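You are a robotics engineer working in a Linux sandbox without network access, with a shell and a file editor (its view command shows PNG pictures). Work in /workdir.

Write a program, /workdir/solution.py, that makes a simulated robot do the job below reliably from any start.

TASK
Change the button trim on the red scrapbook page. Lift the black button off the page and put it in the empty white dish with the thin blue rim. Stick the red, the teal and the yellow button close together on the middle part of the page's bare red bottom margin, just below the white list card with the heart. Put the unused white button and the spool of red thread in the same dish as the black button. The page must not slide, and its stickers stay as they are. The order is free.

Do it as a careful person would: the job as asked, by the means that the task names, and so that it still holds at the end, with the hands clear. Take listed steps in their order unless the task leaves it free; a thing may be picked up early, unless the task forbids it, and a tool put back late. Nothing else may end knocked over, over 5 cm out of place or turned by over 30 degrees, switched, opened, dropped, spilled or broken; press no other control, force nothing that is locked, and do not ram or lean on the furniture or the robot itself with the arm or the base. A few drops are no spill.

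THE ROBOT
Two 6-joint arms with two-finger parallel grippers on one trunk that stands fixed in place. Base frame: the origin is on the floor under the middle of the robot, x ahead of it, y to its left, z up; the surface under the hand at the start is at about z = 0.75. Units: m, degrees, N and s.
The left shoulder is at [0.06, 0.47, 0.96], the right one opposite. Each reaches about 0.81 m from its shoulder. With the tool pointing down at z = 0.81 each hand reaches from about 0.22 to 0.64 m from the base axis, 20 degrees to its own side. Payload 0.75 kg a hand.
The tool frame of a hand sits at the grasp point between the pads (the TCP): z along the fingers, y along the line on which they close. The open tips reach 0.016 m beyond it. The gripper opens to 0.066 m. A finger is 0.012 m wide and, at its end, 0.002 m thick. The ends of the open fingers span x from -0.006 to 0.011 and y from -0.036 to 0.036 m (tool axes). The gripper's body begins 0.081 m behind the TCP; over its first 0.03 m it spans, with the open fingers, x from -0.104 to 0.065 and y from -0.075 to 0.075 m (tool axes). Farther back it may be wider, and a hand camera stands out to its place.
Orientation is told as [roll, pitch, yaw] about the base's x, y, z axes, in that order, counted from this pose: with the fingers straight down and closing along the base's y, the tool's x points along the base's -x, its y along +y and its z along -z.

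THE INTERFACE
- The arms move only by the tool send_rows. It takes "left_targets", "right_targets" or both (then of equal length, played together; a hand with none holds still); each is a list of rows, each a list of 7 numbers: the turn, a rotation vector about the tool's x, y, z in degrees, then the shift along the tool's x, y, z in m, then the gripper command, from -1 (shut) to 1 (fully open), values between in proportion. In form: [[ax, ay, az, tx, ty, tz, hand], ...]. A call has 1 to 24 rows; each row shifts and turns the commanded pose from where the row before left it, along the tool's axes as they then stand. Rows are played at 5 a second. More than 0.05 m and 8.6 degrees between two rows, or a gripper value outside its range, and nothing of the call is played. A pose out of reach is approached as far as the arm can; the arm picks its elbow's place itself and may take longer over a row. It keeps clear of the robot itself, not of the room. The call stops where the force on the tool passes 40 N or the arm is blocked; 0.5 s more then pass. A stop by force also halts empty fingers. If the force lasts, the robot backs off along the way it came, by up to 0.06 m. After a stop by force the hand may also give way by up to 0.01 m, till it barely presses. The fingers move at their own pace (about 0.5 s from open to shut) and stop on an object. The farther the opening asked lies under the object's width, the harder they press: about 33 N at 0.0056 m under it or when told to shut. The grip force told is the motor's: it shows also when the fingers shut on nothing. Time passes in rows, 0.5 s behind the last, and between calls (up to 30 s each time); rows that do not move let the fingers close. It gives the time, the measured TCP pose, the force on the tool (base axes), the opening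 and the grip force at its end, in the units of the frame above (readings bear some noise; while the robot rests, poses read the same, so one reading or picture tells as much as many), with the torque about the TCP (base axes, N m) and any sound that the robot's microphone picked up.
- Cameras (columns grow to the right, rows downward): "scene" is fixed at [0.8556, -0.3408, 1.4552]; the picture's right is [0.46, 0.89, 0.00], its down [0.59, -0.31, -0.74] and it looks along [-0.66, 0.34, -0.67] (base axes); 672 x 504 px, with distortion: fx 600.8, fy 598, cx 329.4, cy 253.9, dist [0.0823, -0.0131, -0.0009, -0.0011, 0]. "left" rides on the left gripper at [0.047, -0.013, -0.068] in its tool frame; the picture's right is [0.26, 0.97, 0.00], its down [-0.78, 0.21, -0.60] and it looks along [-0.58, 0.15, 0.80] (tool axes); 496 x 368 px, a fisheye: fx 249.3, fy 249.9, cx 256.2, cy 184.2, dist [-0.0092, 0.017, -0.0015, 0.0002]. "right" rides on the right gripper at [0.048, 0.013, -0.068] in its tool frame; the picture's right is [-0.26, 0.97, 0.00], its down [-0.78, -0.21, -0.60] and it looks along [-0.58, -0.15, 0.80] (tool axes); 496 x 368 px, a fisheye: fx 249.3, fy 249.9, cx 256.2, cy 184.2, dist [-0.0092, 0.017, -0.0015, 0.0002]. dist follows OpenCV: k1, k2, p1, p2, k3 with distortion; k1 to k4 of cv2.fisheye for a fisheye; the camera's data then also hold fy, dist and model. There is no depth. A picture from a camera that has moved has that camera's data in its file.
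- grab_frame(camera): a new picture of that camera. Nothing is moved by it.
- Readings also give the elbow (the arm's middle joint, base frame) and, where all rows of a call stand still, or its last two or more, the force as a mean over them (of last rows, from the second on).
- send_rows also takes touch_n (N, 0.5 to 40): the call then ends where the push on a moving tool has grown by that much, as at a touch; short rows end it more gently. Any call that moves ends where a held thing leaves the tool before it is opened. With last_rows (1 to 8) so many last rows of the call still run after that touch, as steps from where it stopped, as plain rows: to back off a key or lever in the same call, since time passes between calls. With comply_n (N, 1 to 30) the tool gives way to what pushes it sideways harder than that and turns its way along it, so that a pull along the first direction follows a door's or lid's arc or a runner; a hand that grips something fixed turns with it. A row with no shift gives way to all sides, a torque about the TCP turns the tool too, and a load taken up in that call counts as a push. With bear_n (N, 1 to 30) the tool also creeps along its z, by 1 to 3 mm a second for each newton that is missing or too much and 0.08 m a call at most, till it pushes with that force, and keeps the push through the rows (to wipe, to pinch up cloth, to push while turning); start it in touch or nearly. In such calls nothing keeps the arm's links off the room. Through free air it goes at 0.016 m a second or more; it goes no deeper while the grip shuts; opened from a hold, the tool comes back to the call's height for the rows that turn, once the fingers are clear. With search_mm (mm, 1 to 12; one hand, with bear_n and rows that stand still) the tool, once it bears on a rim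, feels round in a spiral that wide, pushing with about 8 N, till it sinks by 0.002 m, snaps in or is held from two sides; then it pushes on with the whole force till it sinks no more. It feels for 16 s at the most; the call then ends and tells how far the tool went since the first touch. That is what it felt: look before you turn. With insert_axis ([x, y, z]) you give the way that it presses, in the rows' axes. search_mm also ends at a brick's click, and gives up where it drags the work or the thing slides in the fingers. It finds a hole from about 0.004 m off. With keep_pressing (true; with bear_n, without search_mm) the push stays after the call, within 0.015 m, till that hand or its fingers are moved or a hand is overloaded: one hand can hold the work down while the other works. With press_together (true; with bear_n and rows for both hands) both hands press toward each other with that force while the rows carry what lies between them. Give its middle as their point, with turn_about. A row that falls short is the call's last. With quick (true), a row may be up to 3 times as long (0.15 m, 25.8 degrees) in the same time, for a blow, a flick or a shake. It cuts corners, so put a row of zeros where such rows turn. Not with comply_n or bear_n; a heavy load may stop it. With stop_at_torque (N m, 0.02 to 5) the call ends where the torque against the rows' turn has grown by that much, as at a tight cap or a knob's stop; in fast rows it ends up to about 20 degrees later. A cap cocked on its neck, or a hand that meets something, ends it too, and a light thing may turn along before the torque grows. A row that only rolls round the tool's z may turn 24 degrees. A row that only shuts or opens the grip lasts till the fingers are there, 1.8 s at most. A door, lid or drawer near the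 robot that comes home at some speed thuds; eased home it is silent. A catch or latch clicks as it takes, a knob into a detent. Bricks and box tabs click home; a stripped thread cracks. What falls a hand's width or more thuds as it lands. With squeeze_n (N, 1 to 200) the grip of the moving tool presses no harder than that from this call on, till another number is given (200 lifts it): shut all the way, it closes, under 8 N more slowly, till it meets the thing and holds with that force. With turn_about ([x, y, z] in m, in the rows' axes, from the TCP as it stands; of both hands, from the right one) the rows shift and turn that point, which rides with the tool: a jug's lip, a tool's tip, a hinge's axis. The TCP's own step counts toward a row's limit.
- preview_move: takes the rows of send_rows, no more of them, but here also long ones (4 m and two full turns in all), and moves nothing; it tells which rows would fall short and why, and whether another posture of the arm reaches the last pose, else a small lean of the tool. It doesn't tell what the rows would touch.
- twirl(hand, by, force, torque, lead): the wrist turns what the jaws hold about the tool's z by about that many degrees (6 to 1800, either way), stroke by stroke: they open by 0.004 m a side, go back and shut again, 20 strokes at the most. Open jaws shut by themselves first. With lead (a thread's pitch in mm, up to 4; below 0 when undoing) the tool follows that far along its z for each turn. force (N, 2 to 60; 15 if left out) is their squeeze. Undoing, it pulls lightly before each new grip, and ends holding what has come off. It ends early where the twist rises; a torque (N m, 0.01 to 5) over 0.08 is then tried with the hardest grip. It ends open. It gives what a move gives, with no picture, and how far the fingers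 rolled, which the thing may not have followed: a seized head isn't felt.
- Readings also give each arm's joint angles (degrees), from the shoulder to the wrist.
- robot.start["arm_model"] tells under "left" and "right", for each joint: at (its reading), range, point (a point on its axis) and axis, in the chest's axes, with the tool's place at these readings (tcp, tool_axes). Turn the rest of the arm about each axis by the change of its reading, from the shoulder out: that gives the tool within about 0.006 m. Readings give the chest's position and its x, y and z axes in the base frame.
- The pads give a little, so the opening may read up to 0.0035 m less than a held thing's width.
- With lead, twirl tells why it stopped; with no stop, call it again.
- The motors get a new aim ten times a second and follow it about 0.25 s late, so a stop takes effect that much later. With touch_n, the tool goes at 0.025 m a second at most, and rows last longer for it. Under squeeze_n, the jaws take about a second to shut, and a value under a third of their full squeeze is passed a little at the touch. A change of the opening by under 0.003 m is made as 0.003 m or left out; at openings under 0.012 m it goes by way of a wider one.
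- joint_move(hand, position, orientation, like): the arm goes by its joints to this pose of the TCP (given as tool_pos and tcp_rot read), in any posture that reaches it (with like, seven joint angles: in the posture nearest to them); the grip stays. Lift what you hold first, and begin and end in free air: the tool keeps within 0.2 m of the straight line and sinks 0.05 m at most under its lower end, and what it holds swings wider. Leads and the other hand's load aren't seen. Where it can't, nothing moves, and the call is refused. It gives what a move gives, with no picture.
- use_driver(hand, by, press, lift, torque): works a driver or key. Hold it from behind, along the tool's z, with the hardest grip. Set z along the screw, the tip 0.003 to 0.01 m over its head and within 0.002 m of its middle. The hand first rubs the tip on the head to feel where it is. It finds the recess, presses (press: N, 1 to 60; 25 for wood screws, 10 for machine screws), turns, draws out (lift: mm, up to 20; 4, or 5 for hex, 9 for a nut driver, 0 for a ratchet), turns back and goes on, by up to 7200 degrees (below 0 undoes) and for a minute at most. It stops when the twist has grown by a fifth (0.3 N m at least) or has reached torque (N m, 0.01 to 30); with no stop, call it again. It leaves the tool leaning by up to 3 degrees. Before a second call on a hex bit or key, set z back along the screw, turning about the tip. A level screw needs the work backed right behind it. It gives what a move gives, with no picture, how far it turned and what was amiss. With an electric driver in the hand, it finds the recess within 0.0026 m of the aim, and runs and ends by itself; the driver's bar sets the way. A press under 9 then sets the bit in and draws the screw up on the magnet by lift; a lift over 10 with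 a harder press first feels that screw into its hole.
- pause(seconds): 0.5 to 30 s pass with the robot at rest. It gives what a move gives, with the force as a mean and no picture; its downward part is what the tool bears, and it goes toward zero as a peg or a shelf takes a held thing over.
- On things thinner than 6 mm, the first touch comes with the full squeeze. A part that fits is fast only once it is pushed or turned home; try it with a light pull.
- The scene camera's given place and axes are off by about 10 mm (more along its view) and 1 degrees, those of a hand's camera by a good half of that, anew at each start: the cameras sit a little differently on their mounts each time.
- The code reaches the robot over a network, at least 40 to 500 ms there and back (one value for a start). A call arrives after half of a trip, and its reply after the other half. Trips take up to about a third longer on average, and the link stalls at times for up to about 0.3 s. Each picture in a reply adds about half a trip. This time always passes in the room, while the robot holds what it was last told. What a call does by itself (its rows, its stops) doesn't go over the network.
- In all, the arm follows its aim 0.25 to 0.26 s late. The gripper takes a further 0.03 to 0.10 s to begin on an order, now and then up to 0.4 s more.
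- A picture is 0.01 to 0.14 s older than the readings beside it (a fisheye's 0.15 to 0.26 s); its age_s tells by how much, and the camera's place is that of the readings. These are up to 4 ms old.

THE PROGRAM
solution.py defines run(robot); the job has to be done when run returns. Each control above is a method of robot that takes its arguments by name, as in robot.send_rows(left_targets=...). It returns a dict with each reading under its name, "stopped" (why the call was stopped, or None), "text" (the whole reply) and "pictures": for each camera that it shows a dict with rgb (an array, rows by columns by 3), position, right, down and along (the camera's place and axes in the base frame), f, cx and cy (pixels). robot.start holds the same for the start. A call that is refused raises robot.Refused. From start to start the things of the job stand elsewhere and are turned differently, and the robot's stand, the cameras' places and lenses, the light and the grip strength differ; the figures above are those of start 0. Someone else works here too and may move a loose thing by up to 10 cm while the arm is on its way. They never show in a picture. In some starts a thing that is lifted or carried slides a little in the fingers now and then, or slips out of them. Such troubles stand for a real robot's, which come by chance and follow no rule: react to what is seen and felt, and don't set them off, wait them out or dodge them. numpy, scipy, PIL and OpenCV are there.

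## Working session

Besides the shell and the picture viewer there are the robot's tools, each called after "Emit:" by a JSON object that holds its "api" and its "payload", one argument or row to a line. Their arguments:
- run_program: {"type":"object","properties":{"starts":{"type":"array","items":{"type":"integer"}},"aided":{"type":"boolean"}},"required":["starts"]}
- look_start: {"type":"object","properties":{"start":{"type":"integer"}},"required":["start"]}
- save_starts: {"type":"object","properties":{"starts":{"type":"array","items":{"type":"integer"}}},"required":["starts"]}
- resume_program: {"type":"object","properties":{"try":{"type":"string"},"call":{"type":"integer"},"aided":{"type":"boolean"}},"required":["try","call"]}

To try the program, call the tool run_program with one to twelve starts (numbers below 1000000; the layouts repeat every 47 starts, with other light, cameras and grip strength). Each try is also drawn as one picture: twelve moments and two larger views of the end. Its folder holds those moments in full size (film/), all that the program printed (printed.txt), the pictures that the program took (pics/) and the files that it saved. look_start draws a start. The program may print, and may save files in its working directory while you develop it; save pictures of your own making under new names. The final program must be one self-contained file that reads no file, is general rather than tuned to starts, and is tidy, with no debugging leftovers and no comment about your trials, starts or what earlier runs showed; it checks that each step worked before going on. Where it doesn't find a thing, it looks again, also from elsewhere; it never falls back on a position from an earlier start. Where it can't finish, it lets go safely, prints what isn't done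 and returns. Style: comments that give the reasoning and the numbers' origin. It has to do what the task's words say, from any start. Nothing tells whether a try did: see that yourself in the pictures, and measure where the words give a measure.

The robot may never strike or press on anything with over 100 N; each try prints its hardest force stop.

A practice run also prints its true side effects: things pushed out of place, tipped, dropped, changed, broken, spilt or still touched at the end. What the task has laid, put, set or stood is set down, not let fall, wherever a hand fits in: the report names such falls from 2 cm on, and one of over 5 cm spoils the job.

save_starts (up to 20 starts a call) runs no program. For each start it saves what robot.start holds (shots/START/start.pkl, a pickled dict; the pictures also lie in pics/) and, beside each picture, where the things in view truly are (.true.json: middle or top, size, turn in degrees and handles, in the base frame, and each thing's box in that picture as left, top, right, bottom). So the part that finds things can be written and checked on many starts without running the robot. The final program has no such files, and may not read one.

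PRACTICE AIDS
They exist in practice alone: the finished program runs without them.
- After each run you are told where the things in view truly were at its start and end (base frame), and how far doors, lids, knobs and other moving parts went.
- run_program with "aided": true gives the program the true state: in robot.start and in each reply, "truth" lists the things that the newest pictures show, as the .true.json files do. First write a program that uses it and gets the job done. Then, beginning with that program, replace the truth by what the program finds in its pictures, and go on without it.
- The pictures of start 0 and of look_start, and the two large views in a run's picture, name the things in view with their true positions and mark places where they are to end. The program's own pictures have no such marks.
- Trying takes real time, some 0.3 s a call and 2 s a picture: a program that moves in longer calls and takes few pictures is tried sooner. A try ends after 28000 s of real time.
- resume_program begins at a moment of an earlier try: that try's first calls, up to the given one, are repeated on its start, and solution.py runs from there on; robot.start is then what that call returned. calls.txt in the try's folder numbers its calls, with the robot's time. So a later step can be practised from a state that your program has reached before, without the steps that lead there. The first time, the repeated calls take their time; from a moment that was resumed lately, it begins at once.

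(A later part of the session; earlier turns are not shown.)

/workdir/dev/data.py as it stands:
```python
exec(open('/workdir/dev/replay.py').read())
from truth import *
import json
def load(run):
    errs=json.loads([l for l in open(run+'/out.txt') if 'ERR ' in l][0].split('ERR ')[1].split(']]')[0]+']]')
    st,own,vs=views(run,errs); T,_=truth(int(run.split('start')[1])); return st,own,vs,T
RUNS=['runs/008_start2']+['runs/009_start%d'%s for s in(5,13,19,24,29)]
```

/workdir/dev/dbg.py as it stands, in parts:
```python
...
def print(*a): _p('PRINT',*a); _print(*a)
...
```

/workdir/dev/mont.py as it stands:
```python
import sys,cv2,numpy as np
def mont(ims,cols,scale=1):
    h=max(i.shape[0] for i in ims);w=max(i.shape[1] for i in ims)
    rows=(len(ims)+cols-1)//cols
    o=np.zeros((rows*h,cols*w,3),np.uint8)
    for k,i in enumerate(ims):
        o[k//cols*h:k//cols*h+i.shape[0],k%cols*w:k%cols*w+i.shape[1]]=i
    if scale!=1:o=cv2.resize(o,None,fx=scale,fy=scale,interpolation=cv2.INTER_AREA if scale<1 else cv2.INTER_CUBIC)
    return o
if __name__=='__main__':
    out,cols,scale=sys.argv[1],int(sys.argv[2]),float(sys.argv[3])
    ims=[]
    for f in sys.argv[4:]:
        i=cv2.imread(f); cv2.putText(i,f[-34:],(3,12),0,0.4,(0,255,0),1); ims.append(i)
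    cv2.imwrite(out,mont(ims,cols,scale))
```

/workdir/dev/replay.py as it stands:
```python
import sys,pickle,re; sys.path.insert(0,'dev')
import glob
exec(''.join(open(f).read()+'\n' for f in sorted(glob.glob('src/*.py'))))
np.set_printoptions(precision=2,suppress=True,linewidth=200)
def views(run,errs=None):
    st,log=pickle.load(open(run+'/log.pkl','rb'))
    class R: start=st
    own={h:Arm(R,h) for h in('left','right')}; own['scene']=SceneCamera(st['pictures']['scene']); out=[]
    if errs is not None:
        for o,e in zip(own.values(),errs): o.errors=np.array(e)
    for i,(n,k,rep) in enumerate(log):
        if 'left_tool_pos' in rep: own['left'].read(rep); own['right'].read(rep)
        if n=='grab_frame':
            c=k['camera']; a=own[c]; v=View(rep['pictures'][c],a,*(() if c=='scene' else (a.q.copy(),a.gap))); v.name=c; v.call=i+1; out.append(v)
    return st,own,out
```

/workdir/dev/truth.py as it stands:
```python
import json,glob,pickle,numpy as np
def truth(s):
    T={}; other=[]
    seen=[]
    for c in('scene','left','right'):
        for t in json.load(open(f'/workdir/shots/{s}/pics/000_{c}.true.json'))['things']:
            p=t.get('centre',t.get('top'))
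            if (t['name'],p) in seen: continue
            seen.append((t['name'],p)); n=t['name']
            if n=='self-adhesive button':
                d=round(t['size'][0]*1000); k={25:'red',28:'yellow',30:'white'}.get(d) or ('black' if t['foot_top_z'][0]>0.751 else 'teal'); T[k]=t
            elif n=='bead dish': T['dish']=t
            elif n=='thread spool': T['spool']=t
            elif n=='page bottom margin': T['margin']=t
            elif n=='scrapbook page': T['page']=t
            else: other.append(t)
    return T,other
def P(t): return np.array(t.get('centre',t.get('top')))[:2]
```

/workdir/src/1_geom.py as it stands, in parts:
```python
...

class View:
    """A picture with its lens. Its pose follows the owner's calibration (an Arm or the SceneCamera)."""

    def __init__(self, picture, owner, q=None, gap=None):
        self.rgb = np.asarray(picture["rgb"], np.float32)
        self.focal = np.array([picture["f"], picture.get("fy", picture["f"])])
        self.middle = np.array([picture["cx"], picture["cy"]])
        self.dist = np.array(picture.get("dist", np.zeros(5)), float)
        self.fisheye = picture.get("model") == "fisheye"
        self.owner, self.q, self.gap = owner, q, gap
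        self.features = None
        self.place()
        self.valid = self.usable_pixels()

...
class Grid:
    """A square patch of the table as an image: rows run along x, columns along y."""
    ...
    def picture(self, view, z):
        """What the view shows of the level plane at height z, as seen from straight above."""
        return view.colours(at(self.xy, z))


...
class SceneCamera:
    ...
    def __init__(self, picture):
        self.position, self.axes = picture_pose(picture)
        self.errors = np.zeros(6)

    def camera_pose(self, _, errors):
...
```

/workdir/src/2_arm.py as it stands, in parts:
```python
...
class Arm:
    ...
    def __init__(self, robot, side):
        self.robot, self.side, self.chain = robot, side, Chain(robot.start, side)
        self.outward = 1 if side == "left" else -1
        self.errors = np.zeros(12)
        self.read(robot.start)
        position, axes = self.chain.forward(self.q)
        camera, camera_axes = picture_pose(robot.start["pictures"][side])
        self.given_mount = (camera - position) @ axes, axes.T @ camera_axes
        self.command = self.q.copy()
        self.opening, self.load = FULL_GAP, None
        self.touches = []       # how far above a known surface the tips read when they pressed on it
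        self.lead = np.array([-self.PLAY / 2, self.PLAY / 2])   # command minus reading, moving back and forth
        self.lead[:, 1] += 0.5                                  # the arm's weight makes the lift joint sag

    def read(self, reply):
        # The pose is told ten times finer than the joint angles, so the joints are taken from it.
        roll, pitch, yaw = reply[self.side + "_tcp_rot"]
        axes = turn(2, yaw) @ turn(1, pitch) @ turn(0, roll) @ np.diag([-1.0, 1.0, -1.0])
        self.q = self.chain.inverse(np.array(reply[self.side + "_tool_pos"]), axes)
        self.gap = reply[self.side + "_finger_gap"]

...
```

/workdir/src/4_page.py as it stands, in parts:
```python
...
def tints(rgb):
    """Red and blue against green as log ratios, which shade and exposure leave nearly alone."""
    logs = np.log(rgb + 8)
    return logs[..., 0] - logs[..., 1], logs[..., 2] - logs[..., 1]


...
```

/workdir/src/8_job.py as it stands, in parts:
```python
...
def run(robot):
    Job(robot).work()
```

Emit:
{"api": "run_program", "payload": {
  "starts": [31,36,35,62,78,83]
}}

```text
start 31: the program ran to its end; ended at 446 s after 234 calls; force stops 0; side effects: none; picture: runs/031_start31/film.png
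truly, at the start (base frame, m): self-adhesive button middle [0.521, 0.075, 0.754], turned -70.0 degrees; bead dish middle [0.277, 0.034, 0.762], turned 17.0 degrees; self-adhesive button middle [0.319, 0.151, 0.753], turned -82.0 degrees; page bottom margin top [0.468, 0.054, 0.75], turned -95.0 degrees; self-adhesive button middle [0.375, 0.178, 0.753], turned 82.0 degrees; self-adhesive button middle [0.375, -0.022, 0.753], turned -77.0 degrees; self-adhesive button middle [0.345, -0.296, 0.753], turned -20.0 degrees; thread spool middle [0.319, -0.09, 0.771], turned -49.0 degrees; film strip paper middle [0.493, 0.34, 0.75], its own corners [[0.466, 0.348, 0.75], [0.477, 0.316, 0.75], [0.52, 0.331, 0.75], [0.51, 0.363, 0.75]], 100% lying open; paper camera middle [0.493, 0.362, 0.752], its own corners [[0.475, 0.384, 0.752], [0.464, 0.358, 0.752], [0.511, 0.339, 0.752], [0.522, 0.365, 0.753]], 100% lying open; short piece of twine middle [0.541, 0.087, 0.753]; black paper offcut middle [0.466, 0.386, 0.75], its own corners [[0.425, 0.392, 0.75], [0.458, 0.351, 0.75], [0.504, 0.375, 0.75], [0.476, 0.427, 0.75]], 100% lying open; paper film frame middle [0.532, 0.356, 0.753], its own corners [[0.517, 0.361, 0.752], [0.521, 0.344, 0.752], [0.546, 0.351, 0.753], [0.542, 0.369, 0.753]], 100% lying open; brown tape roll middle [0.587, 0.286, 0.753], turned -90.0 degrees; round paper tag middle [0.527, 0.379, 0.753], its own corners [[0.508, 0.398, 0.752], [0.507, 0.358, 0.753], [0.547, 0.36, 0.754], [0.547, 0.401, 0.753]], 100% lying open; paper label middle [0.469, 0.408, 0.752], its own corners [[0.469, 0.422, 0.752], [0.464, 0.395, 0.752], [0.469, 0.393, 0.752], [0.474, 0.421, 0.752]], 100% lying open
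truly, at the end (base frame, m): self-adhesive button middle [0.295, 0.049, 0.76], turned 176.0 degrees; bead dish middle [0.277, 0.034, 0.762], turned 17.0 degrees; self-adhesive button middle [0.471, 0.085, 0.753], turned -78.0 degrees; page bottom margin top [0.468, 0.054, 0.75], turned -95.0 degrees; self-adhesive button middle [0.466, 0.028, 0.753], turned 93.0 degrees; self-adhesive button middle [0.467, 0.056, 0.753], turned -55.0 degrees; self-adhesive button middle [0.293, 0.022, 0.761], turned 10.0 degrees; thread spool middle [0.263, 0.04, 0.779], turned -40.0 degrees; paper word strip middle [0.46, 0.414, 0.751], its own corners [[0.458, 0.428, 0.751], [0.457, 0.4, 0.751], [0.462, 0.399, 0.751], [0.463, 0.428, 0.751]], 100% lying open; paper label middle [0.469, 0.408, 0.752], its own corners [[0.469, 0.422, 0.752], [0.464, 0.395, 0.752], [0.469, 0.393, 0.752], [0.474, 0.421, 0.752]], 100% lying open; black paper offcut middle [0.466, 0.386, 0.75], its own corners [[0.425, 0.392, 0.75], [0.458, 0.351, 0.75], [0.504, 0.375, 0.75], [0.476, 0.427, 0.75]], 100% lying open; white tape roll middle [0.495, 0.418, 0.757], turned -90.0 degrees; starry paper card middle [0.488, 0.426, 0.751], its own corners [[0.467, 0.461, 0.751], [0.463, 0.386, 0.751], [0.51, 0.391, 0.752], [0.512, 0.466, 0.752]], 100% lying open; seat ticket middle [0.492, 0.411, 0.752], its own corners [[0.48, 0.433, 0.752], [0.486, 0.386, 0.752], [0.502, 0.389, 0.752], [0.501, 0.436, 0.752]], 100% lying open; paper ticket middle [0.495, 0.419, 0.752], its own corners [[0.476, 0.427, 0.752], [0.496, 0.397, 0.752], [0.514, 0.41, 0.753], [0.494, 0.44, 0.752]], 100% lying open; paper camera middle [0.493, 0.362, 0.752], its own corners [[0.475, 0.384, 0.752], [0.464, 0.358, 0.752], [0.511, 0.339, 0.752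], [0.522, 0.365, 0.753]], 100% lying open
The job is done.

start 36: the program ran to its end; ended at 477 s after 267 calls; force stops 0; side effects: none; picture: runs/031_start36/film.png
truly, at the start (base frame, m): self-adhesive button middle [0.571, 0.025, 0.754], turned -70.0 degrees; bead dish middle [0.36, 0.025, 0.762], turned 21.0 degrees; self-adhesive button middle [0.236, 0.214, 0.753], turned -40.0 degrees; page bottom margin top [0.518, 0.004, 0.75], turned -95.0 degrees; self-adhesive button middle [0.39, 0.192, 0.753], turned 110.0 degrees; self-adhesive button middle [0.378, -0.113, 0.753], turned 45.0 degrees; self-adhesive button middle [0.286, -0.273, 0.753], turned -167.0 degrees; thread spool middle [0.262, -0.04, 0.771], turned 176.0 degrees; ticket booth sticker middle [0.633, -0.131, 0.756], turned -90.0 degrees; long piece of twine middle [0.628, -0.081, 0.755]; scrapbook page middle [0.646, -0.02, 0.752], turned -95.0 degrees; heart sticker middle [0.603, 0.0, 0.752], turned -90.0 degrees; short piece of twine middle [0.591, 0.037, 0.753]; film strip paper middle [0.543, 0.29, 0.75], its own corners [[0.516, 0.298, 0.75], [0.527, 0.266, 0.75], [0.57, 0.281, 0.75], [0.56, 0.313, 0.75]], 100% lying open
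truly, at the end (base frame, m): self-adhesive button middle [0.377, 0.041, 0.76], turned -177.0 degrees; bead dish middle [0.36, 0.025, 0.762], turned 21.0 degrees; self-adhesive button middle [0.522, 0.034, 0.753], turned -6.0 degrees; page bottom margin top [0.518, 0.004, 0.75], turned -95.0 degrees; self-adhesive button middle [0.517, -0.026, 0.753], turned 146.0 degrees; self-adhesive button middle [0.516, 0.003, 0.753], turned 11.0 degrees; self-adhesive button middle [0.375, 0.012, 0.761], turned -152.0 degrees; thread spool middle [0.347, 0.036, 0.779], turned 176.0 degrees; paper word strip middle [0.51, 0.364, 0.751], its own corners [[0.508, 0.378, 0.751], [0.507, 0.35, 0.751], [0.512, 0.349, 0.751], [0.513, 0.378, 0.751]], 100% lying open; paper label middle [0.519, 0.358, 0.752], its own corners [[0.519, 0.372, 0.752], [0.514, 0.345, 0.752], [0.519, 0.343, 0.752], [0.524, 0.371, 0.752]], 100% lying open; black paper offcut middle [0.516, 0.336, 0.75], its own corners [[0.475, 0.342, 0.75], [0.508, 0.301, 0.75], [0.554, 0.325, 0.75], [0.526, 0.377, 0.75]], 100% lying open; small paper flag middle [0.524, 0.343, 0.752], its own corners [[0.52, 0.34, 0.752], [0.52, 0.339, 0.752], [0.528, 0.336, 0.752], [0.527, 0.357, 0.752]], 100% lying open; starry paper card middle [0.538, 0.376, 0.751], its own corners [[0.517, 0.411, 0.751], [0.513, 0.336, 0.751], [0.56, 0.341, 0.752], [0.562, 0.416, 0.752]], 100% lying open; white tape roll middle [0.545, 0.368, 0.757], turned -90.0 degrees; seat ticket middle [0.542, 0.361, 0.752], its own corners [[0.53, 0.383, 0.752], [0.536, 0.336, 0.752], [0.552, 0.339, 0.752], [0.551, 0.386, 0.752]], 100% lying open; paper ticket middle [0.545, 0.369, 0.752], its own corners [[0.526, 0.377, 0.752], [0.545, 0.347, 0.752], [0.564, 0.36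, 0.753], [0.544, 0.39, 0.752]], 100% lying open
The job is done.

start 35: the program ran to its end; ended at 492 s after 264 calls; force stops 0; side effects: none; picture: runs/031_start35/film.png
truly, at the start (base frame, m): self-adhesive button middle [0.521, 0.075, 0.754], turned -70.0 degrees; bead dish middle [0.32, 0.04, 0.762], turned -90.0 degrees; self-adhesive button middle [0.211, 0.163, 0.753], turned -139.0 degrees; page bottom margin top [0.468, 0.055, 0.75], turned -95.0 degrees; self-adhesive button middle [0.367, 0.13, 0.753], turned 65.0 degrees; self-adhesive button middle [0.378, -0.098, 0.753], turned -112.0 degrees; self-adhesive button middle [0.338, -0.187, 0.753], turned -118.0 degrees; thread spool middle [0.315, -0.05, 0.771], turned -74.0 degrees; film strip paper middle [0.493, 0.34, 0.75], its own corners [[0.466, 0.348, 0.75], [0.477, 0.316, 0.75], [0.52, 0.331, 0.75], [0.51, 0.364, 0.75]], 100% lying open; paper camera middle [0.493, 0.362, 0.752], its own corners [[0.475, 0.384, 0.752], [0.464, 0.358, 0.752], [0.511, 0.34, 0.752], [0.522, 0.365, 0.753]], 100% lying open; black paper offcut middle [0.466, 0.386, 0.75], its own corners [[0.425, 0.393, 0.75], [0.458, 0.351, 0.75], [0.504, 0.375, 0.75], [0.476, 0.427, 0.75]], 100% lying open; short piece of twine middle [0.541, 0.087, 0.753]; brown tape roll middle [0.587, 0.286, 0.753], turned -90.0 degrees; round paper tag middle [0.527, 0.379, 0.753], its own corners [[0.507, 0.398, 0.752], [0.507, 0.358, 0.753], [0.547, 0.36, 0.754], [0.547, 0.401, 0.753]], 100% lying open; seat ticket middle [0.492, 0.411, 0.752], its own corners [[0.48, 0.433, 0.752], [0.485, 0.386, 0.752], [0.502, 0.389, 0.752], [0.501, 0.436, 0.752]], 100% lying open; heart sticker middle [0.553, 0.05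, 0.752], turned -90.0 degrees
truly, at the end (base frame, m): self-adhesive button middle [0.339, 0.054, 0.76], turned 173.0 degrees; bead dish middle [0.323, 0.038, 0.762], turned -89.0 degrees; self-adhesive button middle [0.469, 0.086, 0.753], turned -102.0 degrees; page bottom margin top [0.467, 0.055, 0.75], turned -95.0 degrees; self-adhesive button middle [0.466, 0.027, 0.753], turned 77.0 degrees; self-adhesive button middle [0.468, 0.056, 0.753], turned -134.0 degrees; self-adhesive button middle [0.336, 0.024, 0.761], turned -100.0 degrees; thread spool middle [0.313, 0.041, 0.779], turned -53.0 degrees; black paper offcut middle [0.466, 0.386, 0.75], its own corners [[0.425, 0.393, 0.75], [0.458, 0.351, 0.75], [0.504, 0.375, 0.75], [0.476, 0.427, 0.75]], 100% lying open; white tape roll middle [0.494, 0.418, 0.757], turned -90.0 degrees; starry paper card middle [0.488, 0.426, 0.751], its own corners [[0.467, 0.461, 0.751], [0.462, 0.386, 0.751], [0.51, 0.391, 0.752], [0.512, 0.466, 0.752]], 100% lying open; seat ticket middle [0.492, 0.411, 0.752], its own corners [[0.48, 0.433, 0.752], [0.485, 0.386, 0.752], [0.502, 0.389, 0.752], [0.501, 0.436, 0.752]], 100% lying open; paper ticket middle [0.495, 0.419, 0.752], its own corners [[0.476, 0.427, 0.752], [0.495, 0.397, 0.752], [0.514, 0.41, 0.753], [0.494, 0.44, 0.752]], 100% lying open; paper camera middle [0.493, 0.362, 0.752], its own corners [[0.475, 0.384, 0.752], [0.464, 0.358, 0.752], [0.511, 0.34, 0.752], [0.522, 0.365, 0.753]], 100% lying open; paper clock face middle [0.495, 0.366, 0.751], its own corners [[0.481, 0.38, 0.751], [0.481, 0.351, 0.751], [0.51, 0.352, 0.752], [0.51, 0.381, 0.752]], 100% lying open; paper pennant middle [0.496, 0.367, 0.752], its own corners [[0.483, 0.367, 0.752], [0.483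, 0.365, 0.752], [0.513, 0.355, 0.753], [0.504, 0.381, 0.752]], 100% lying open
the yellow button has been moved
The job is done.

start 62: the program ran to its end; ended at 584 s after 362 calls; force stops 0; side effects: none; picture: runs/031_start62/film.png
truly, at the start (base frame, m): self-adhesive button middle [0.621, 0.075, 0.754], turned -70.0 degrees; bead dish middle [0.314, -0.033, 0.762], turned 153.0 degrees; self-adhesive button middle [0.243, 0.189, 0.753], turned 150.0 degrees; page bottom margin top [0.568, 0.054, 0.75], turned -95.0 degrees; self-adhesive button middle [0.329, 0.199, 0.753], turned -14.0 degrees; self-adhesive button middle [0.424, -0.062, 0.753], turned -10.0 degrees; self-adhesive button middle [0.382, -0.207, 0.753], turned -2.0 degrees; thread spool middle [0.283, -0.163, 0.771], turned 134.0 degrees; film strip paper middle [0.593, 0.339, 0.75], its own corners [[0.566, 0.348, 0.75], [0.577, 0.316, 0.75], [0.62, 0.331, 0.75], [0.61, 0.363, 0.75]], 100% lying open; black paper offcut middle [0.566, 0.386, 0.75], its own corners [[0.525, 0.392, 0.75], [0.558, 0.351, 0.75], [0.604, 0.375, 0.75], [0.576, 0.427, 0.75]], 100% lying open; paper camera middle [0.593, 0.362, 0.752], its own corners [[0.575, 0.384, 0.752], [0.564, 0.358, 0.752], [0.611, 0.339, 0.752], [0.622, 0.365, 0.753]], 100% lying open; paper clock face middle [0.595, 0.366, 0.751], its own corners [[0.581, 0.379, 0.751], [0.581, 0.351, 0.751], [0.61, 0.352, 0.752], [0.61, 0.381, 0.752]], 100% lying open; small paper flag middle [0.574, 0.393, 0.752], its own corners [[0.57, 0.39, 0.752], [0.57, 0.389, 0.752], [0.578, 0.386, 0.752], [0.577, 0.407, 0.752]], 100% lying open; paper pennant middle [0.596, 0.367, 0.752], its own corners [[0.583, 0.367, 0.752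], [0.583, 0.365, 0.752], [0.614, 0.355, 0.753], [0.604, 0.381, 0.752]], 100% lying open; paper word strip middle [0.56, 0.414, 0.751], its own corners [[0.558, 0.428, 0.751], [0.557, 0.4, 0.751], [0.562, 0.399, 0.751], [0.563, 0.428, 0.751]], 100% lying open; paper label middle [0.569, 0.408, 0.752], its own corners [[0.569, 0.422, 0.752], [0.564, 0.395, 0.752], [0.569, 0.393, 0.752], [0.574, 0.421, 0.752]], 100% lying open
truly, at the end (base frame, m): self-adhesive button middle [0.621, 0.076, 0.754], turned -70.0 degrees; bead dish middle [0.314, -0.033, 0.762], turned 153.0 degrees; self-adhesive button middle [0.57, 0.091, 0.753], turned -172.0 degrees; page bottom margin top [0.567, 0.055, 0.75], turned -95.0 degrees; self-adhesive button middle [0.566, 0.027, 0.753], turned 39.0 degrees; self-adhesive button middle [0.568, 0.059, 0.753], turned 10.0 degrees; self-adhesive button middle [0.33, -0.043, 0.761], turned 30.0 degrees; thread spool middle [0.299, -0.023, 0.779], turned 139.0 degrees; paper word strip middle [0.56, 0.414, 0.751], its own corners [[0.558, 0.428, 0.751], [0.557, 0.4, 0.751], [0.562, 0.399, 0.751], [0.563, 0.428, 0.751]], 100% lying open; paper label middle [0.569, 0.408, 0.752], its own corners [[0.569, 0.422, 0.752], [0.564, 0.395, 0.752], [0.569, 0.393, 0.752], [0.574, 0.421, 0.752]], 100% lying open; black paper offcut middle [0.566, 0.386, 0.75], its own corners [[0.525, 0.392, 0.75], [0.558, 0.351, 0.75], [0.604, 0.375, 0.75], [0.576, 0.427, 0.75]], 100% lying open; small paper flag middle [0.574, 0.393, 0.752], its own corners [[0.57, 0.39, 0.752], [0.57, 0.389, 0.752], [0.578, 0.386, 0.752], [0.577, 0.407, 0.752]], 100% lying open; starry paper card middle [0.588, 0.426, 0.751], its own corners [[0.567, 0.461, 0.751], [0.563, 0.386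, 0.751], [0.61, 0.391, 0.752], [0.612, 0.466, 0.752]], 100% lying open; white tape roll middle [0.595, 0.418, 0.757], turned -90.0 degrees; seat ticket middle [0.592, 0.411, 0.752], its own corners [[0.58, 0.433, 0.752], [0.586, 0.386, 0.752], [0.602, 0.389, 0.752], [0.601, 0.436, 0.752]], 100% lying open; paper ticket middle [0.595, 0.419, 0.752], its own corners [[0.576, 0.427, 0.752], [0.596, 0.397, 0.752], [0.614, 0.41, 0.753], [0.594, 0.44, 0.752]], 100% lying open
the black button is not to be seen
the black button is not to be seen
the black button is not to be seen
Not done: black button.

start 78: the program ran to its end; ended at 656 s after 382 calls; force stops 0; side effects: none; picture: runs/031_start78/film.png
truly, at the start (base frame, m): self-adhesive button middle [0.521, 0.075, 0.754], turned -70.0 degrees; bead dish middle [0.277, 0.034, 0.762], turned 17.0 degrees; self-adhesive button middle [0.319, 0.151, 0.753], turned -82.0 degrees; page bottom margin top [0.468, 0.055, 0.75], turned -95.0 degrees; self-adhesive button middle [0.375, 0.178, 0.753], turned 82.0 degrees; self-adhesive button middle [0.375, -0.022, 0.753], turned -77.0 degrees; self-adhesive button middle [0.345, -0.296, 0.753], turned -20.0 degrees; thread spool middle [0.319, -0.09, 0.771], turned -48.0 degrees; ticket booth sticker middle [0.583, -0.081, 0.756], turned -90.0 degrees; long piece of twine middle [0.578, -0.03, 0.755]; scrapbook page middle [0.596, 0.03, 0.752], turned -95.0 degrees; heart sticker middle [0.553, 0.05, 0.752], turned -90.0 degrees; short piece of twine middle [0.541, 0.087, 0.753]; film strip paper middle [0.493, 0.34, 0.75], its own corners [[0.466, 0.348, 0.75], [0.477, 0.316, 0.75], [0.52, 0.331, 0.75], [0.51, 0.364, 0.75]], 100%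 lying open; paper camera middle [0.493, 0.362, 0.752], its own corners [[0.475, 0.384, 0.752], [0.464, 0.358, 0.752], [0.511, 0.34, 0.752], [0.522, 0.365, 0.753]], 100% lying open; black paper offcut middle [0.466, 0.386, 0.75], its own corners [[0.425, 0.393, 0.75], [0.458, 0.351, 0.75], [0.504, 0.375, 0.75], [0.476, 0.427, 0.75]], 100% lying open
truly, at the end (base frame, m): self-adhesive button middle [0.295, 0.049, 0.76], turned 177.0 degrees; bead dish middle [0.277, 0.034, 0.762], turned 17.0 degrees; self-adhesive button middle [0.471, 0.085, 0.753], turned -90.0 degrees; page bottom margin top [0.468, 0.054, 0.75], turned -95.0 degrees; self-adhesive button middle [0.467, 0.026, 0.753], turned 93.0 degrees; self-adhesive button middle [0.471, 0.054, 0.753], turned -65.0 degrees; self-adhesive button middle [0.292, 0.022, 0.761], turned 10.0 degrees; thread spool middle [0.259, 0.042, 0.779], turned -39.0 degrees; paper word strip middle [0.46, 0.414, 0.751], its own corners [[0.458, 0.428, 0.751], [0.457, 0.4, 0.751], [0.462, 0.399, 0.751], [0.463, 0.428, 0.751]], 100% lying open; paper label middle [0.469, 0.408, 0.752], its own corners [[0.469, 0.422, 0.752], [0.464, 0.395, 0.752], [0.469, 0.393, 0.752], [0.474, 0.421, 0.752]], 100% lying open; black paper offcut middle [0.466, 0.386, 0.75], its own corners [[0.425, 0.393, 0.75], [0.458, 0.351, 0.75], [0.504, 0.375, 0.75], [0.476, 0.427, 0.75]], 100% lying open; white tape roll middle [0.494, 0.418, 0.757], turned -90.0 degrees; starry paper card middle [0.488, 0.426, 0.751], its own corners [[0.467, 0.461, 0.751], [0.462, 0.386, 0.751], [0.51, 0.391, 0.752], [0.512, 0.466, 0.752]], 100% lying open; seat ticket middle [0.492, 0.411, 0.752], its own corners [[0.48, 0.433, 0.752], [0.485, 0.386, 0.752], [0.502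, 0.389, 0.752], [0.501, 0.436, 0.752]], 100% lying open; paper ticket middle [0.495, 0.419, 0.752], its own corners [[0.476, 0.427, 0.752], [0.495, 0.397, 0.752], [0.514, 0.41, 0.753], [0.494, 0.44, 0.752]], 100% lying open; paper camera middle [0.493, 0.362, 0.752], its own corners [[0.475, 0.384, 0.752], [0.464, 0.358, 0.752], [0.511, 0.34, 0.752], [0.522, 0.365, 0.753]], 100% lying open
truly, parts that move: punch lever turns from -14 (shut) to 0 (open) degrees: -14 at the start, -14 to -14 on the way, -14 at the end
the red button is not where it seemed to be
The job is done.

start 83: the program ran to its end; ended at 465 s after 267 calls; force stops 0; side effects: none; picture: runs/031_start83/film.png
truly, at the start (base frame, m): self-adhesive button middle [0.571, 0.025, 0.754], turned -70.0 degrees; bead dish middle [0.36, 0.025, 0.762], turned 21.0 degrees; self-adhesive button middle [0.236, 0.214, 0.753], turned -40.0 degrees; page bottom margin top [0.518, 0.004, 0.75], turned -95.0 degrees; self-adhesive button middle [0.39, 0.192, 0.753], turned 110.0 degrees; self-adhesive button middle [0.378, -0.113, 0.753], turned 45.0 degrees; self-adhesive button middle [0.286, -0.273, 0.753], turned -167.0 degrees; thread spool middle [0.262, -0.04, 0.771], turned 176.0 degrees; ticket booth sticker middle [0.633, -0.131, 0.756], turned -90.0 degrees; long piece of twine middle [0.628, -0.081, 0.755]; heart sticker middle [0.603, 0.0, 0.752], turned -90.0 degrees; scrapbook page middle [0.646, -0.02, 0.752], turned -95.0 degrees; short piece of twine middle [0.591, 0.037, 0.753]
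truly, at the end (base frame, m): self-adhesive button middle [0.377, 0.041, 0.76], turned -179.0 degrees; bead dish middle [0.36, 0.025, 0.762], turned 21.0 degrees; self-adhesive button middle [0.519, 0.032, 0.753], turned 1.0 degrees; page bottom margin top [0.518, 0.003, 0.75], turned -95.0 degrees; self-adhesive button middle [0.516, -0.026, 0.753], turned 147.0 degrees; self-adhesive button middle [0.519, 0.001, 0.753], turned 12.0 degrees; self-adhesive button middle [0.376, 0.013, 0.761], turned -164.0 degrees; thread spool middle [0.344, 0.034, 0.779], turned 172.0 degrees; paper word strip middle [0.51, 0.364, 0.751], its own corners [[0.508, 0.378, 0.751], [0.507, 0.35, 0.751], [0.512, 0.349, 0.751], [0.513, 0.378, 0.751]], 100% lying open; paper label middle [0.519, 0.358, 0.752], its own corners [[0.519, 0.372, 0.752], [0.514, 0.345, 0.752], [0.519, 0.343, 0.752], [0.524, 0.371, 0.752]], 100% lying open; black paper offcut middle [0.516, 0.336, 0.75], its own corners [[0.475, 0.342, 0.75], [0.508, 0.301, 0.75], [0.554, 0.325, 0.75], [0.526, 0.377, 0.75]], 100% lying open; starry paper card middle [0.538, 0.376, 0.751], its own corners [[0.517, 0.411, 0.751], [0.513, 0.336, 0.751], [0.56, 0.341, 0.752], [0.562, 0.416, 0.752]], 100% lying open; white tape roll middle [0.545, 0.368, 0.757], turned -90.0 degrees; seat ticket middle [0.542, 0.361, 0.752], its own corners [[0.53, 0.383, 0.752], [0.536, 0.336, 0.752], [0.552, 0.339, 0.752], [0.551, 0.386, 0.752]], 100% lying open; paper ticket middle [0.545, 0.369, 0.752], its own corners [[0.526, 0.377, 0.752], [0.545, 0.347, 0.752], [0.564, 0.36, 0.753], [0.544, 0.39, 0.752]], 100% lying open; paper camera middle [0.543, 0.312, 0.752], its own corners [[0.525, 0.334, 0.752], [0.514, 0.308, 0.752], [0.561, 0.289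, 0.752], [0.572, 0.315, 0.753]], 100% lying open
the white button has been moved
The job is done.
```

```bash
cd /workdir && grep -n -E "black|PRINT" runs/031_start62/out.txt | head -60; cat dev/show.py; cat dev/patches.py
```

```text
5:  28    54   locate black button [618.5  82.5] 0.26 n13
6:  28    54   locate black button [618.5  82.5] 0.26 n13
99: 172   274   locate black button [620.5  82.5] 0.64 n1
100: 174   277   locate black button [619.  83.] 0.24 n1
101: 174   277   locate black button [683.  91.] 0.00 n1
102: 176   281   locate black button [619.  83.] 0.17 n1
103: 176   281   locate black button [685.  91.] 0.00 n1
104: 178   285   locate black button [589.  -5.] 0.00 n1
105: 178   285   locate black button [605. 141.] 0.00 n1
106: 178   285   locate black button [688.5  90.5] 0.02 n1
107: 181   290   locate black button [572.5 448.5] 0.25 n2
108: 181   290   locate black button [688.5  90.5] 0.01 n2
109: 184   294   locate black button [572.5 448.5] 0.26 n3
110: 184   294   locate black button [688.5  90.5] 0.01 n3
111: 187   299   locate black button [574.5 448.5] 0.26 n4
112: 187   299   locate black button [308.5  18.5] 0.01 n4
113: 190   304   locate black button [574.5 448.5] 0.26 n4
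114: 190   304   locate black button [688.5  90.5] 0.00 n4
115: 193   309   locate black button [574.5 448.5] 0.26 n4
116: 193   309   locate black button [688.5  90.5] 0.00 n4
117: 197   318   locate black button [572.5 448.5] 0.26 n4
118: 197   318   locate black button [688.5  90.5] 0.00 n4
119: 200   323   locate black button [574.5 448.5] 0.26 n4
120: 200   323   locate black button [688.5  90.5] 0.01 n4
121: 203   329   locate black button [572.5 448.5] 0.26 n4
122: 203   329   locate black button [688.5  90.5] 0.01 n4
123: 206   334   locate black button [572.5 448.5] 0.26 n4
124: 206   334   locate black button [688.5  90.5] 0.01 n4
125: 209   339   locate black button [572.5 448.5] 0.27 n4
126: 209   339   locate black button [688.5  90.5] 0.01 n4
127: 209   339 PRINT the black button is not to be seen
191: 274   431   locate black button [620.5  82.5] 0.69 n1
192: 276   433   locate black button [619.  83.] 0.22 n1
193: 276   433   locate black button [683.  91.] 0.00 n1
194: 278   436   locate black button [619.  83.] 0.23 n1
195: 278   436   locate black button [685.  93.] 0.00 n1
196: 280   440   locate black button [587.  -5.] 0.00 n1
197: 280   440   locate black button [607. -29.] 0.00 n1
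198: 280   440   locate black button [688.5  90.5] 0.01 n1
199: 283   445   locate black button [572.5 448.5] 0.26 n2
200: 283   445   locate black button [688.5  90.5] 0.01 n2
201: 286   449   locate black button [574.5 448.5] 0.26 n3
202: 286   449   locate black button [688.5  90.5] 0.01 n3
203: 289   453   locate black button [572.5 448.5] 0.26 n4
204: 289   453   locate black button [688.5  90.5] 0.00 n4
205: 292   457   locate black button [572.5 448.5] 0.26 n4
206: 292   457   locate black button [688.5  90.5] 0.00 n4
207: 295   462   locate black button [574.5 448.5] 0.26 n4
208: 295   462   locate black button [688.5  90.5] 0.00 n4
209: 299   470   locate black button [574.5 448.5] 0.26 n4
210: 299   470   locate black button [688.5  90.5] 0.00 n4
211: 302   475   locate black button [572.5 448.5] 0.27 n4
212: 302   475   locate black button [688.5  90.5] 0.01 n4
213: 305   480   locate black button [572.5 448.5] 0.26 n4
214: 305   480   locate black button [688.5  90.5] 0.01 n4
215: 308   484   locate black button [572.5 448.5] 0.26 n4
216: 308   484   locate black button [688.5  90.5] 0.01 n4
217: 311   488   locate black button [574.5 448.5] 0.26 n4
218: 311   488   locate black button [688.5  90.5] 0.01 n4
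219: 311   488 PRINT the black button is not to be seen
exec(open('dev/data.py').read())
from mont import mont
run=sys.argv[1]; st,own,vs,T=load(run); ims=[]
for c in sys.argv[3:]:
    v=[v for v in vs if v.call==int(c)][0]; im=np.uint8(v.rgb[...,::-1]).copy(); cv2.putText(im,c,(5,15),0,0.5,(0,255,0),1); ims.append(im)
cv2.imwrite('pics/show.png',mont(ims,int(sys.argv[2])))
exec(open('dev/data.py').read())
from mont import mont
def patches(groups,cols=5,z=0.7555):
  ims=[]
  for run,items in groups:
    st,own,vs,T=load(run)
    for c,xy in items:
        v=[v for v in vs if v.call==c][0]; im=np.uint8(Grid(np.array(xy),0.035,0.00028).picture(v,z)[0][...,::-1]).copy(); cv2.putText(im,'%d %s'%(c,v.name),(5,15),0,0.5,(0,255,0),1); ims.append(im)
  cv2.imwrite('pics/show.png',mont(ims,cols))
```

```bash
cd /workdir && cat > dev/t19.py <<'E'
exec(open('dev/data.py').read().replace("truth(int(run.split('start')[1]))","truth(int(run.split('start')[1])%47)"))
from mont import mont
st,own,vs,T=load('runs/031_start62'); ims=[]
for v in vs:
    if v.call<=28 or v.call in (172,174,176,178,187,190):
        im=np.uint8(Grid(np.array([0.621,0.078]),0.035,0.00035).picture(v,0.757)[0][...,::-1]).copy(); cv2.putText(im,'%d %s'%(v.call,v.name),(5,15),0,0.5,(0,255,0),1); ims.append(im)
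cv2.imwrite('pics/show.png',mont(ims,7))
E
sed -i "s/truth(int(run.split('start')\[1\]))/truth(int(run.split('start')[1])%47)/" dev/data.py; python dev/t19.py
```

```text
(no output)
```

View /workdir/pics/show.png

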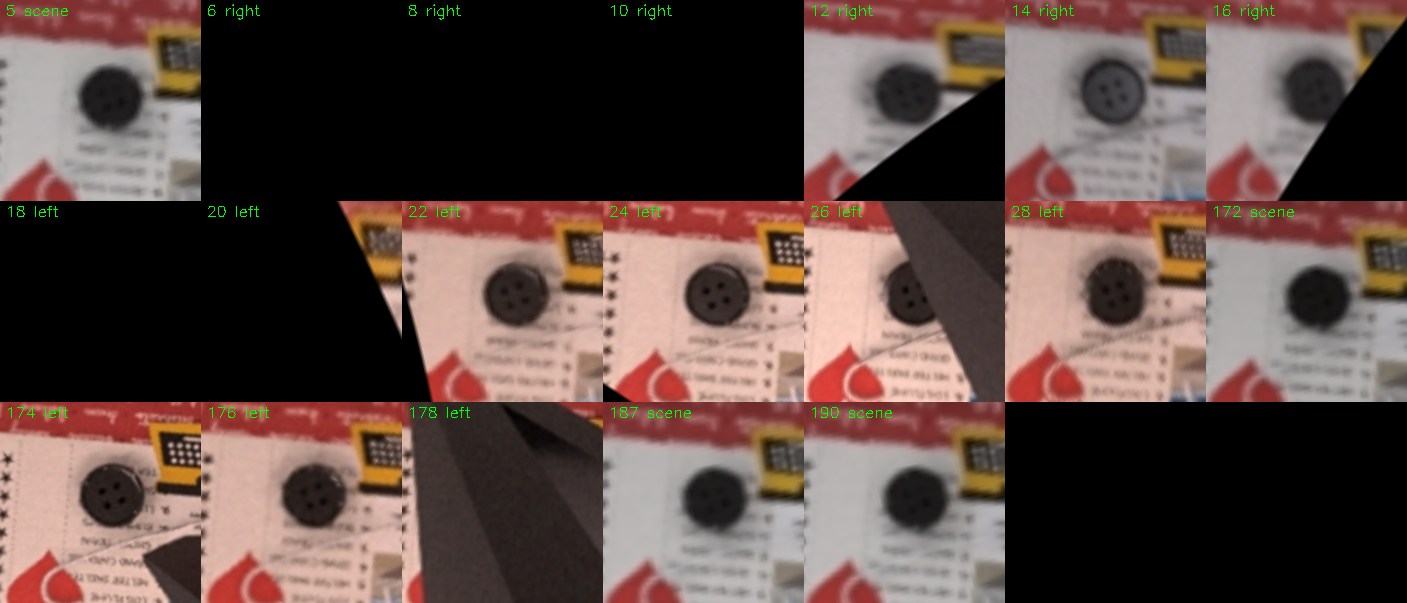

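```bash
cd /workdir && cat > dev/t20.py <<'E'
exec(open('dev/replay.py').read())
def cast(rgb):
    p=rgb.reshape(-1,3).astype(np.float32); p=p[p.max(1)<250]; l=p.min(1); p=p[(l>=np.percentile(l,75))]
    r,b=tints(p); return np.median(r),np.median(b)
for run in sorted(glob.glob('runs/031_*')+glob.glob('runs/02[89]_*')):
    st,log=pickle.load(open(run+'/log.pkl','rb')); s=run[5:]
    for c in('scene','left','right'):
        a=np.array([cast(rep['pictures'][c]['rgb']) for n,k,rep in log if n=='grab_frame' and k['camera']==c])
        s+=' | %s first %s lo %s hi %s'%(c[0],np.array(cast(st['pictures'][c]['rgb'])),a.min(0),a.max(0)) if c!='scene' else ' | %s'%a.mean(0)
    print(s)
E
python dev/t20.py
```

```text
028_start13 | [ 0.04 -0.03] | l first [ 0.   -0.02] lo [-0.01 -0.03] hi [0.01 0.  ] | r first [ 0.04 -0.03] lo [ 0.03 -0.07] hi [ 0.06 -0.02]
028_start19 | [ 0.04 -0.01] | l first [-0.04  0.03] lo [-0.04 -0.07] hi [0.05 0.03] | r first [-0.03  0.02] lo [-0.04  0.01] hi [-0.02  0.02]
028_start24 | [-0.01  0.04] | l first [0.02 0.  ] lo [ 0.01 -0.01] hi [0.05 0.02] | r first [0.   0.02] lo [-0.01  0.03] hi [0.01 0.05]
028_start25 | [0.03 0.03] | l first [0.   0.02] lo [0.   0.02] hi [0.01 0.02] | r first [0.04 0.  ] lo [0.04 0.  ] hi [0.05 0.01]
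028_start26 | [-0.03  0.05] | l first [-0.01  0.04] lo [-0.01  0.03] hi [0.   0.05] | r first [ 0.03 -0.02] lo [ 0.02 -0.02] hi [ 0.03 -0.01]
028_start27 | [-0.02 -0.01] | l first [ 0.03 -0.06] lo [ 0.03 -0.06] hi [ 0.04 -0.05] | r first [-0.01 -0.01] lo [-0.01 -0.03] hi [0. 0.]
028_start28 | [ 0.05 -0.01] | l first [-0.01  0.  ] lo [-0.02 -0.01] hi [-0.01  0.02] | r first [ 0.02 -0.01] lo [ 0.01 -0.03] hi [0.03 0.01]
028_start3 | [-0.01 -0.01] | l first [ 0.06 -0.03] lo [ 0.06 -0.03] hi [ 0.07 -0.02] | r first [-0.01 -0.01] lo [-0.01 -0.02] hi [0.01 0.  ]
029_start30 | [-0.05  0.06] | l first [-0.    0.03] lo [-0.01  0.03] hi [0.01 0.03] | r first [-0.01  0.03] lo [-0.02  0.03] hi [-0.01  0.04]
029_start31 | [0.01 0.01] | l first [-0.01  0.02] lo [-0.01  0.01] hi [0.01 0.02] | r first [0.01 0.01] lo [0.01 0.  ] hi [0.01 0.02]
029_start32 | [-0.02  0.01] | l first [-0.01  0.01] lo [-0.01  0.  ] hi [0.   0.01] | r first [ 0.03 -0.01] lo [ 0.03 -0.01] hi [0.03 0.  ]
029_start33 | [-0.01  0.  ] | l first [ 0.   -0.01] lo [ 0.   -0.14] hi [ 0.11 -0.01] | r first [0.02 0.  ] lo [0.02 0.  ] hi [0.03 0.01]
029_start34 | [0.   0.02] | l first [-0.    0.03] lo [-0.01  0.03] hi [0.02 0.04] | r first [-0.04  0.04] lo [-0.05  0.04] hi [-0.04  0.04]
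029_start35 | [-0.04  0.04] | l first [ 0.   -0.01] lo [-0.01 -0.02] hi [ 0.01 -0.01] | r first [-0.03  0.01] lo [-0.04 -0.01] hi [-0.02  0.02]
029_start36 | [0.04 0.  ] | l first [0.01 0.01] lo [0.01 0.  ] hi [0.02 0.03] | r first [0.03 0.03] lo [0.02 0.02] hi [0.04 0.05]
031_start31 | [0.01 0.02] | l first [-0.01  0.02] lo [-0.01  0.01] hi [0.01 0.02] | r first [0.01 0.01] lo [0.01 0.  ] hi [0.01 0.02]
031_start35 | [-0.04  0.04] | l first [ 0.   -0.01] lo [-0.01 -0.02] hi [ 0.01 -0.01] | r first [-0.03  0.01] lo [-0.05 -0.01] hi [-0.02  0.03]
031_start36 | [0.04 0.  ] | l first [0.01 0.01] lo [0.01 0.  ] hi [0.02 0.03] | r first [0.03 0.03] lo [0.02 0.02] hi [0.04 0.05]
031_start62 | [-0.01  0.01] | l first [ 0.15 -0.06] lo [ 0.15 -0.06] hi [ 0.16 -0.06] | r first [0.01 0.02] lo [0.01 0.02] hi [0.02 0.02]
031_start78 | [0.01 0.01] | l first [0.   0.02] lo [-0.01  0.02] hi [0.01 0.03] | r first [ 0.07 -0.01] lo [ 0.07 -0.03] hi [ 0.08 -0.01]
031_start83 | [-0.01 -0.01] | l first [-0.02 -0.03] lo [-0.02 -0.04] hi [-0.02 -0.03] | r first [-0.   -0.05] lo [-0.01 -0.05] hi [ 0.   -0.05]
```

```bash
cd /workdir && python - <<'E'
def edit(p,pairs):
    s=open(p).read()
    for a,b in pairs:
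        assert s.count(a)==1,a
        s=s.replace(a,b)
    open(p,'w').write(s)
edit('src/1_geom.py',[('''class View:
''','''def white_balance(picture):
    """Gains for red, green and blue that undo a camera's colour cast, by the white table in its picture."""
    pixels = np.asarray(picture["rgb"], np.float32).reshape(-1, 3)
    pixels = pixels[pixels.max(1) < 250]        # what is burnt out has lost its tint
    white = np.median(pixels[pixels.min(1) >= np.percentile(pixels.min(1), 75)], 0)
    return white.max() / white


class View:
'''),('''np.asarray(picture["rgb"], np.float32)
        self.focal''','''np.minimum(np.asarray(picture["rgb"], np.float32) * owner.gains, 255)
        self.focal'''),('''        self.errors = np.zeros(6)
''','''        self.errors, self.gains = np.zeros(6), white_balance(picture)
''')])
edit('src/2_arm.py',[('''        self.errors = np.zeros(12)
''','''        self.errors, self.gains = np.zeros(12), white_balance(robot.start["pictures"][side])
''')])
E
du -sh shots runs; df -h . | tail -1
```

```text
111M	shots
6.3G	runs
/dev/vda        252G  8.2G   73G  11% /
```

Emit:
{"api": "save_starts", "payload": {
  "starts": [94,95,96,97,98,99,100,101,102,103,104,105,106,107,108,109,110,111,112,113]
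}}

```text
shots/94: start.pkl, pics/000_scene.true.json, pics/000_right.true.json, pics/000_left.true.json
shots/95: start.pkl, pics/000_scene.true.json, pics/000_right.true.json, pics/000_left.true.json
shots/96: start.pkl, pics/000_scene.true.json, pics/000_right.true.json, pics/000_left.true.json
shots/97: start.pkl, pics/000_scene.true.json, pics/000_right.true.json, pics/000_left.true.json
shots/98: start.pkl, pics/000_scene.true.json, pics/000_right.true.json, pics/000_left.true.json
shots/99: start.pkl, pics/000_scene.true.json, pics/000_right.true.json, pics/000_left.true.json
shots/100: start.pkl, pics/000_scene.true.json, pics/000_right.true.json, pics/000_left.true.json
shots/101: start.pkl, pics/000_scene.true.json, pics/000_right.true.json, pics/000_left.true.json
shots/102: start.pkl, pics/000_scene.true.json, pics/000_right.true.json, pics/000_left.true.json
shots/103: start.pkl, pics/000_scene.true.json, pics/000_right.true.json, pics/000_left.true.json
shots/104: start.pkl, pics/000_scene.true.json, pics/000_right.true.json, pics/000_left.true.json
shots/105: start.pkl, pics/000_scene.true.json, pics/000_right.true.json, pics/000_left.true.json
shots/106: start.pkl, pics/000_scene.true.json, pics/000_right.true.json, pics/000_left.true.json
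shots/107: start.pkl, pics/000_scene.true.json, pics/000_right.true.json, pics/000_left.true.json
shots/108: start.pkl, pics/000_scene.true.json, pics/000_right.true.json, pics/000_left.true.json
shots/109: start.pkl, pics/000_scene.true.json, pics/000_right.true.json, pics/000_left.true.json
shots/110: start.pkl, pics/000_scene.true.json, pics/000_right.true.json, pics/000_left.true.json
shots/111: start.pkl, pics/000_scene.true.json, pics/000_right.true.json, pics/000_left.true.json
shots/112: start.pkl, pics/000_scene.true.json, pics/000_right.true.json, pics/000_left.true.json
shots/113: start.pkl, pics/000_scene.true.json, pics/000_right.true.json, pics/000_left.true.json
```

Emit:
{"api": "save_starts", "payload": {
  "starts": [114,115,116,117,118,119,120,121,122,123,124,125,126,127,128,129,130,141,142,143]
}}

```text
shots/114: start.pkl, pics/000_scene.true.json, pics/000_right.true.json, pics/000_left.true.json
shots/115: start.pkl, pics/000_scene.true.json, pics/000_right.true.json, pics/000_left.true.json
shots/116: start.pkl, pics/000_scene.true.json, pics/000_right.true.json, pics/000_left.true.json
shots/117: start.pkl, pics/000_scene.true.json, pics/000_right.true.json, pics/000_left.true.json
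shots/118: start.pkl, pics/000_scene.true.json, pics/000_right.true.json, pics/000_left.true.json
shots/119: start.pkl, pics/000_scene.true.json, pics/000_right.true.json, pics/000_left.true.json
shots/120: start.pkl, pics/000_scene.true.json, pics/000_right.true.json, pics/000_left.true.json
shots/121: start.pkl, pics/000_scene.true.json, pics/000_right.true.json, pics/000_left.true.json
shots/122: start.pkl, pics/000_scene.true.json, pics/000_right.true.json, pics/000_left.true.json
shots/123: start.pkl, pics/000_scene.true.json, pics/000_right.true.json, pics/000_left.true.json
shots/124: start.pkl, pics/000_scene.true.json, pics/000_right.true.json, pics/000_left.true.json
shots/125: start.pkl, pics/000_scene.true.json, pics/000_right.true.json, pics/000_left.true.json
shots/126: start.pkl, pics/000_scene.true.json, pics/000_right.true.json, pics/000_left.true.json
shots/127: start.pkl, pics/000_scene.true.json, pics/000_right.true.json, pics/000_left.true.json
shots/128: start.pkl, pics/000_scene.true.json, pics/000_right.true.json, pics/000_left.true.json
shots/129: start.pkl, pics/000_scene.true.json, pics/000_right.true.json, pics/000_left.true.json
shots/130: start.pkl, pics/000_scene.true.json, pics/000_right.true.json, pics/000_left.true.json
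shots/141: start.pkl, pics/000_scene.true.json, pics/000_right.true.json, pics/000_left.true.json
shots/142: start.pkl, pics/000_scene.true.json, pics/000_right.true.json, pics/000_left.true.json
shots/143: start.pkl, pics/000_scene.true.json, pics/000_right.true.json, pics/000_left.true.json
```

Emit:
{"api": "save_starts", "payload": {
  "starts": [144,145,146,147,148,149,150,151,152,153,154,155,156,157,158,159,160,161,162,163]
}}

```text
shots/144: start.pkl, pics/000_scene.true.json, pics/000_right.true.json, pics/000_left.true.json
shots/145: start.pkl, pics/000_scene.true.json, pics/000_right.true.json, pics/000_left.true.json
shots/146: start.pkl, pics/000_scene.true.json, pics/000_right.true.json, pics/000_left.true.json
shots/147: start.pkl, pics/000_scene.true.json, pics/000_right.true.json, pics/000_left.true.json
shots/148: start.pkl, pics/000_scene.true.json, pics/000_right.true.json, pics/000_left.true.json
shots/149: start.pkl, pics/000_scene.true.json, pics/000_right.true.json, pics/000_left.true.json
shots/150: start.pkl, pics/000_scene.true.json, pics/000_right.true.json, pics/000_left.true.json
shots/151: start.pkl, pics/000_scene.true.json, pics/000_right.true.json, pics/000_left.true.json
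shots/152: start.pkl, pics/000_scene.true.json, pics/000_right.true.json, pics/000_left.true.json
shots/153: start.pkl, pics/000_scene.true.json, pics/000_right.true.json, pics/000_left.true.json
shots/154: start.pkl, pics/000_scene.true.json, pics/000_right.true.json, pics/000_left.true.json
shots/155: start.pkl, pics/000_scene.true.json, pics/000_right.true.json, pics/000_left.true.json
shots/156: start.pkl, pics/000_scene.true.json, pics/000_right.true.json, pics/000_left.true.json
shots/157: start.pkl, pics/000_scene.true.json, pics/000_right.true.json, pics/000_left.true.json
shots/158: start.pkl, pics/000_scene.true.json, pics/000_right.true.json, pics/000_left.true.json
shots/159: start.pkl, pics/000_scene.true.json, pics/000_right.true.json, pics/000_left.true.json
shots/160: start.pkl, pics/000_scene.true.json, pics/000_right.true.json, pics/000_left.true.json
shots/161: start.pkl, pics/000_scene.true.json, pics/000_right.true.json, pics/000_left.true.json
shots/162: start.pkl, pics/000_scene.true.json, pics/000_right.true.json, pics/000_left.true.json
shots/163: start.pkl, pics/000_scene.true.json, pics/000_right.true.json, pics/000_left.true.json
```

Emit:
{"api": "save_starts", "payload": {
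  "starts": [164,165,166,167,168,169,170,171,172,173,174,175,176,177,188,189,190,191,192,193]
}}

```text
shots/164: start.pkl, pics/000_scene.true.json, pics/000_right.true.json, pics/000_left.true.json
shots/165: start.pkl, pics/000_scene.true.json, pics/000_right.true.json, pics/000_left.true.json
shots/166: start.pkl, pics/000_scene.true.json, pics/000_right.true.json, pics/000_left.true.json
shots/167: start.pkl, pics/000_scene.true.json, pics/000_right.true.json, pics/000_left.true.json
shots/168: start.pkl, pics/000_scene.true.json, pics/000_right.true.json, pics/000_left.true.json
shots/169: start.pkl, pics/000_scene.true.json, pics/000_right.true.json, pics/000_left.true.json
shots/170: start.pkl, pics/000_scene.true.json, pics/000_right.true.json, pics/000_left.true.json
shots/171: start.pkl, pics/000_scene.true.json, pics/000_right.true.json, pics/000_left.true.json
shots/172: start.pkl, pics/000_scene.true.json, pics/000_right.true.json, pics/000_left.true.json
shots/173: start.pkl, pics/000_scene.true.json, pics/000_right.true.json, pics/000_left.true.json
shots/174: start.pkl, pics/000_scene.true.json, pics/000_right.true.json, pics/000_left.true.json
shots/175: start.pkl, pics/000_scene.true.json, pics/000_right.true.json, pics/000_left.true.json
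shots/176: start.pkl, pics/000_scene.true.json, pics/000_right.true.json, pics/000_left.true.json
shots/177: start.pkl, pics/000_scene.true.json, pics/000_right.true.json, pics/000_left.true.json
shots/188: start.pkl, pics/000_scene.true.json, pics/000_right.true.json, pics/000_left.true.json
shots/189: start.pkl, pics/000_scene.true.json, pics/000_right.true.json, pics/000_left.true.json
shots/190: start.pkl, pics/000_scene.true.json, pics/000_right.true.json, pics/000_left.true.json
shots/191: start.pkl, pics/000_scene.true.json, pics/000_right.true.json, pics/000_left.true.json
shots/192: start.pkl, pics/000_scene.true.json, pics/000_right.true.json, pics/000_left.true.json
shots/193: start.pkl, pics/000_scene.true.json, pics/000_right.true.json, pics/000_left.true.json
```

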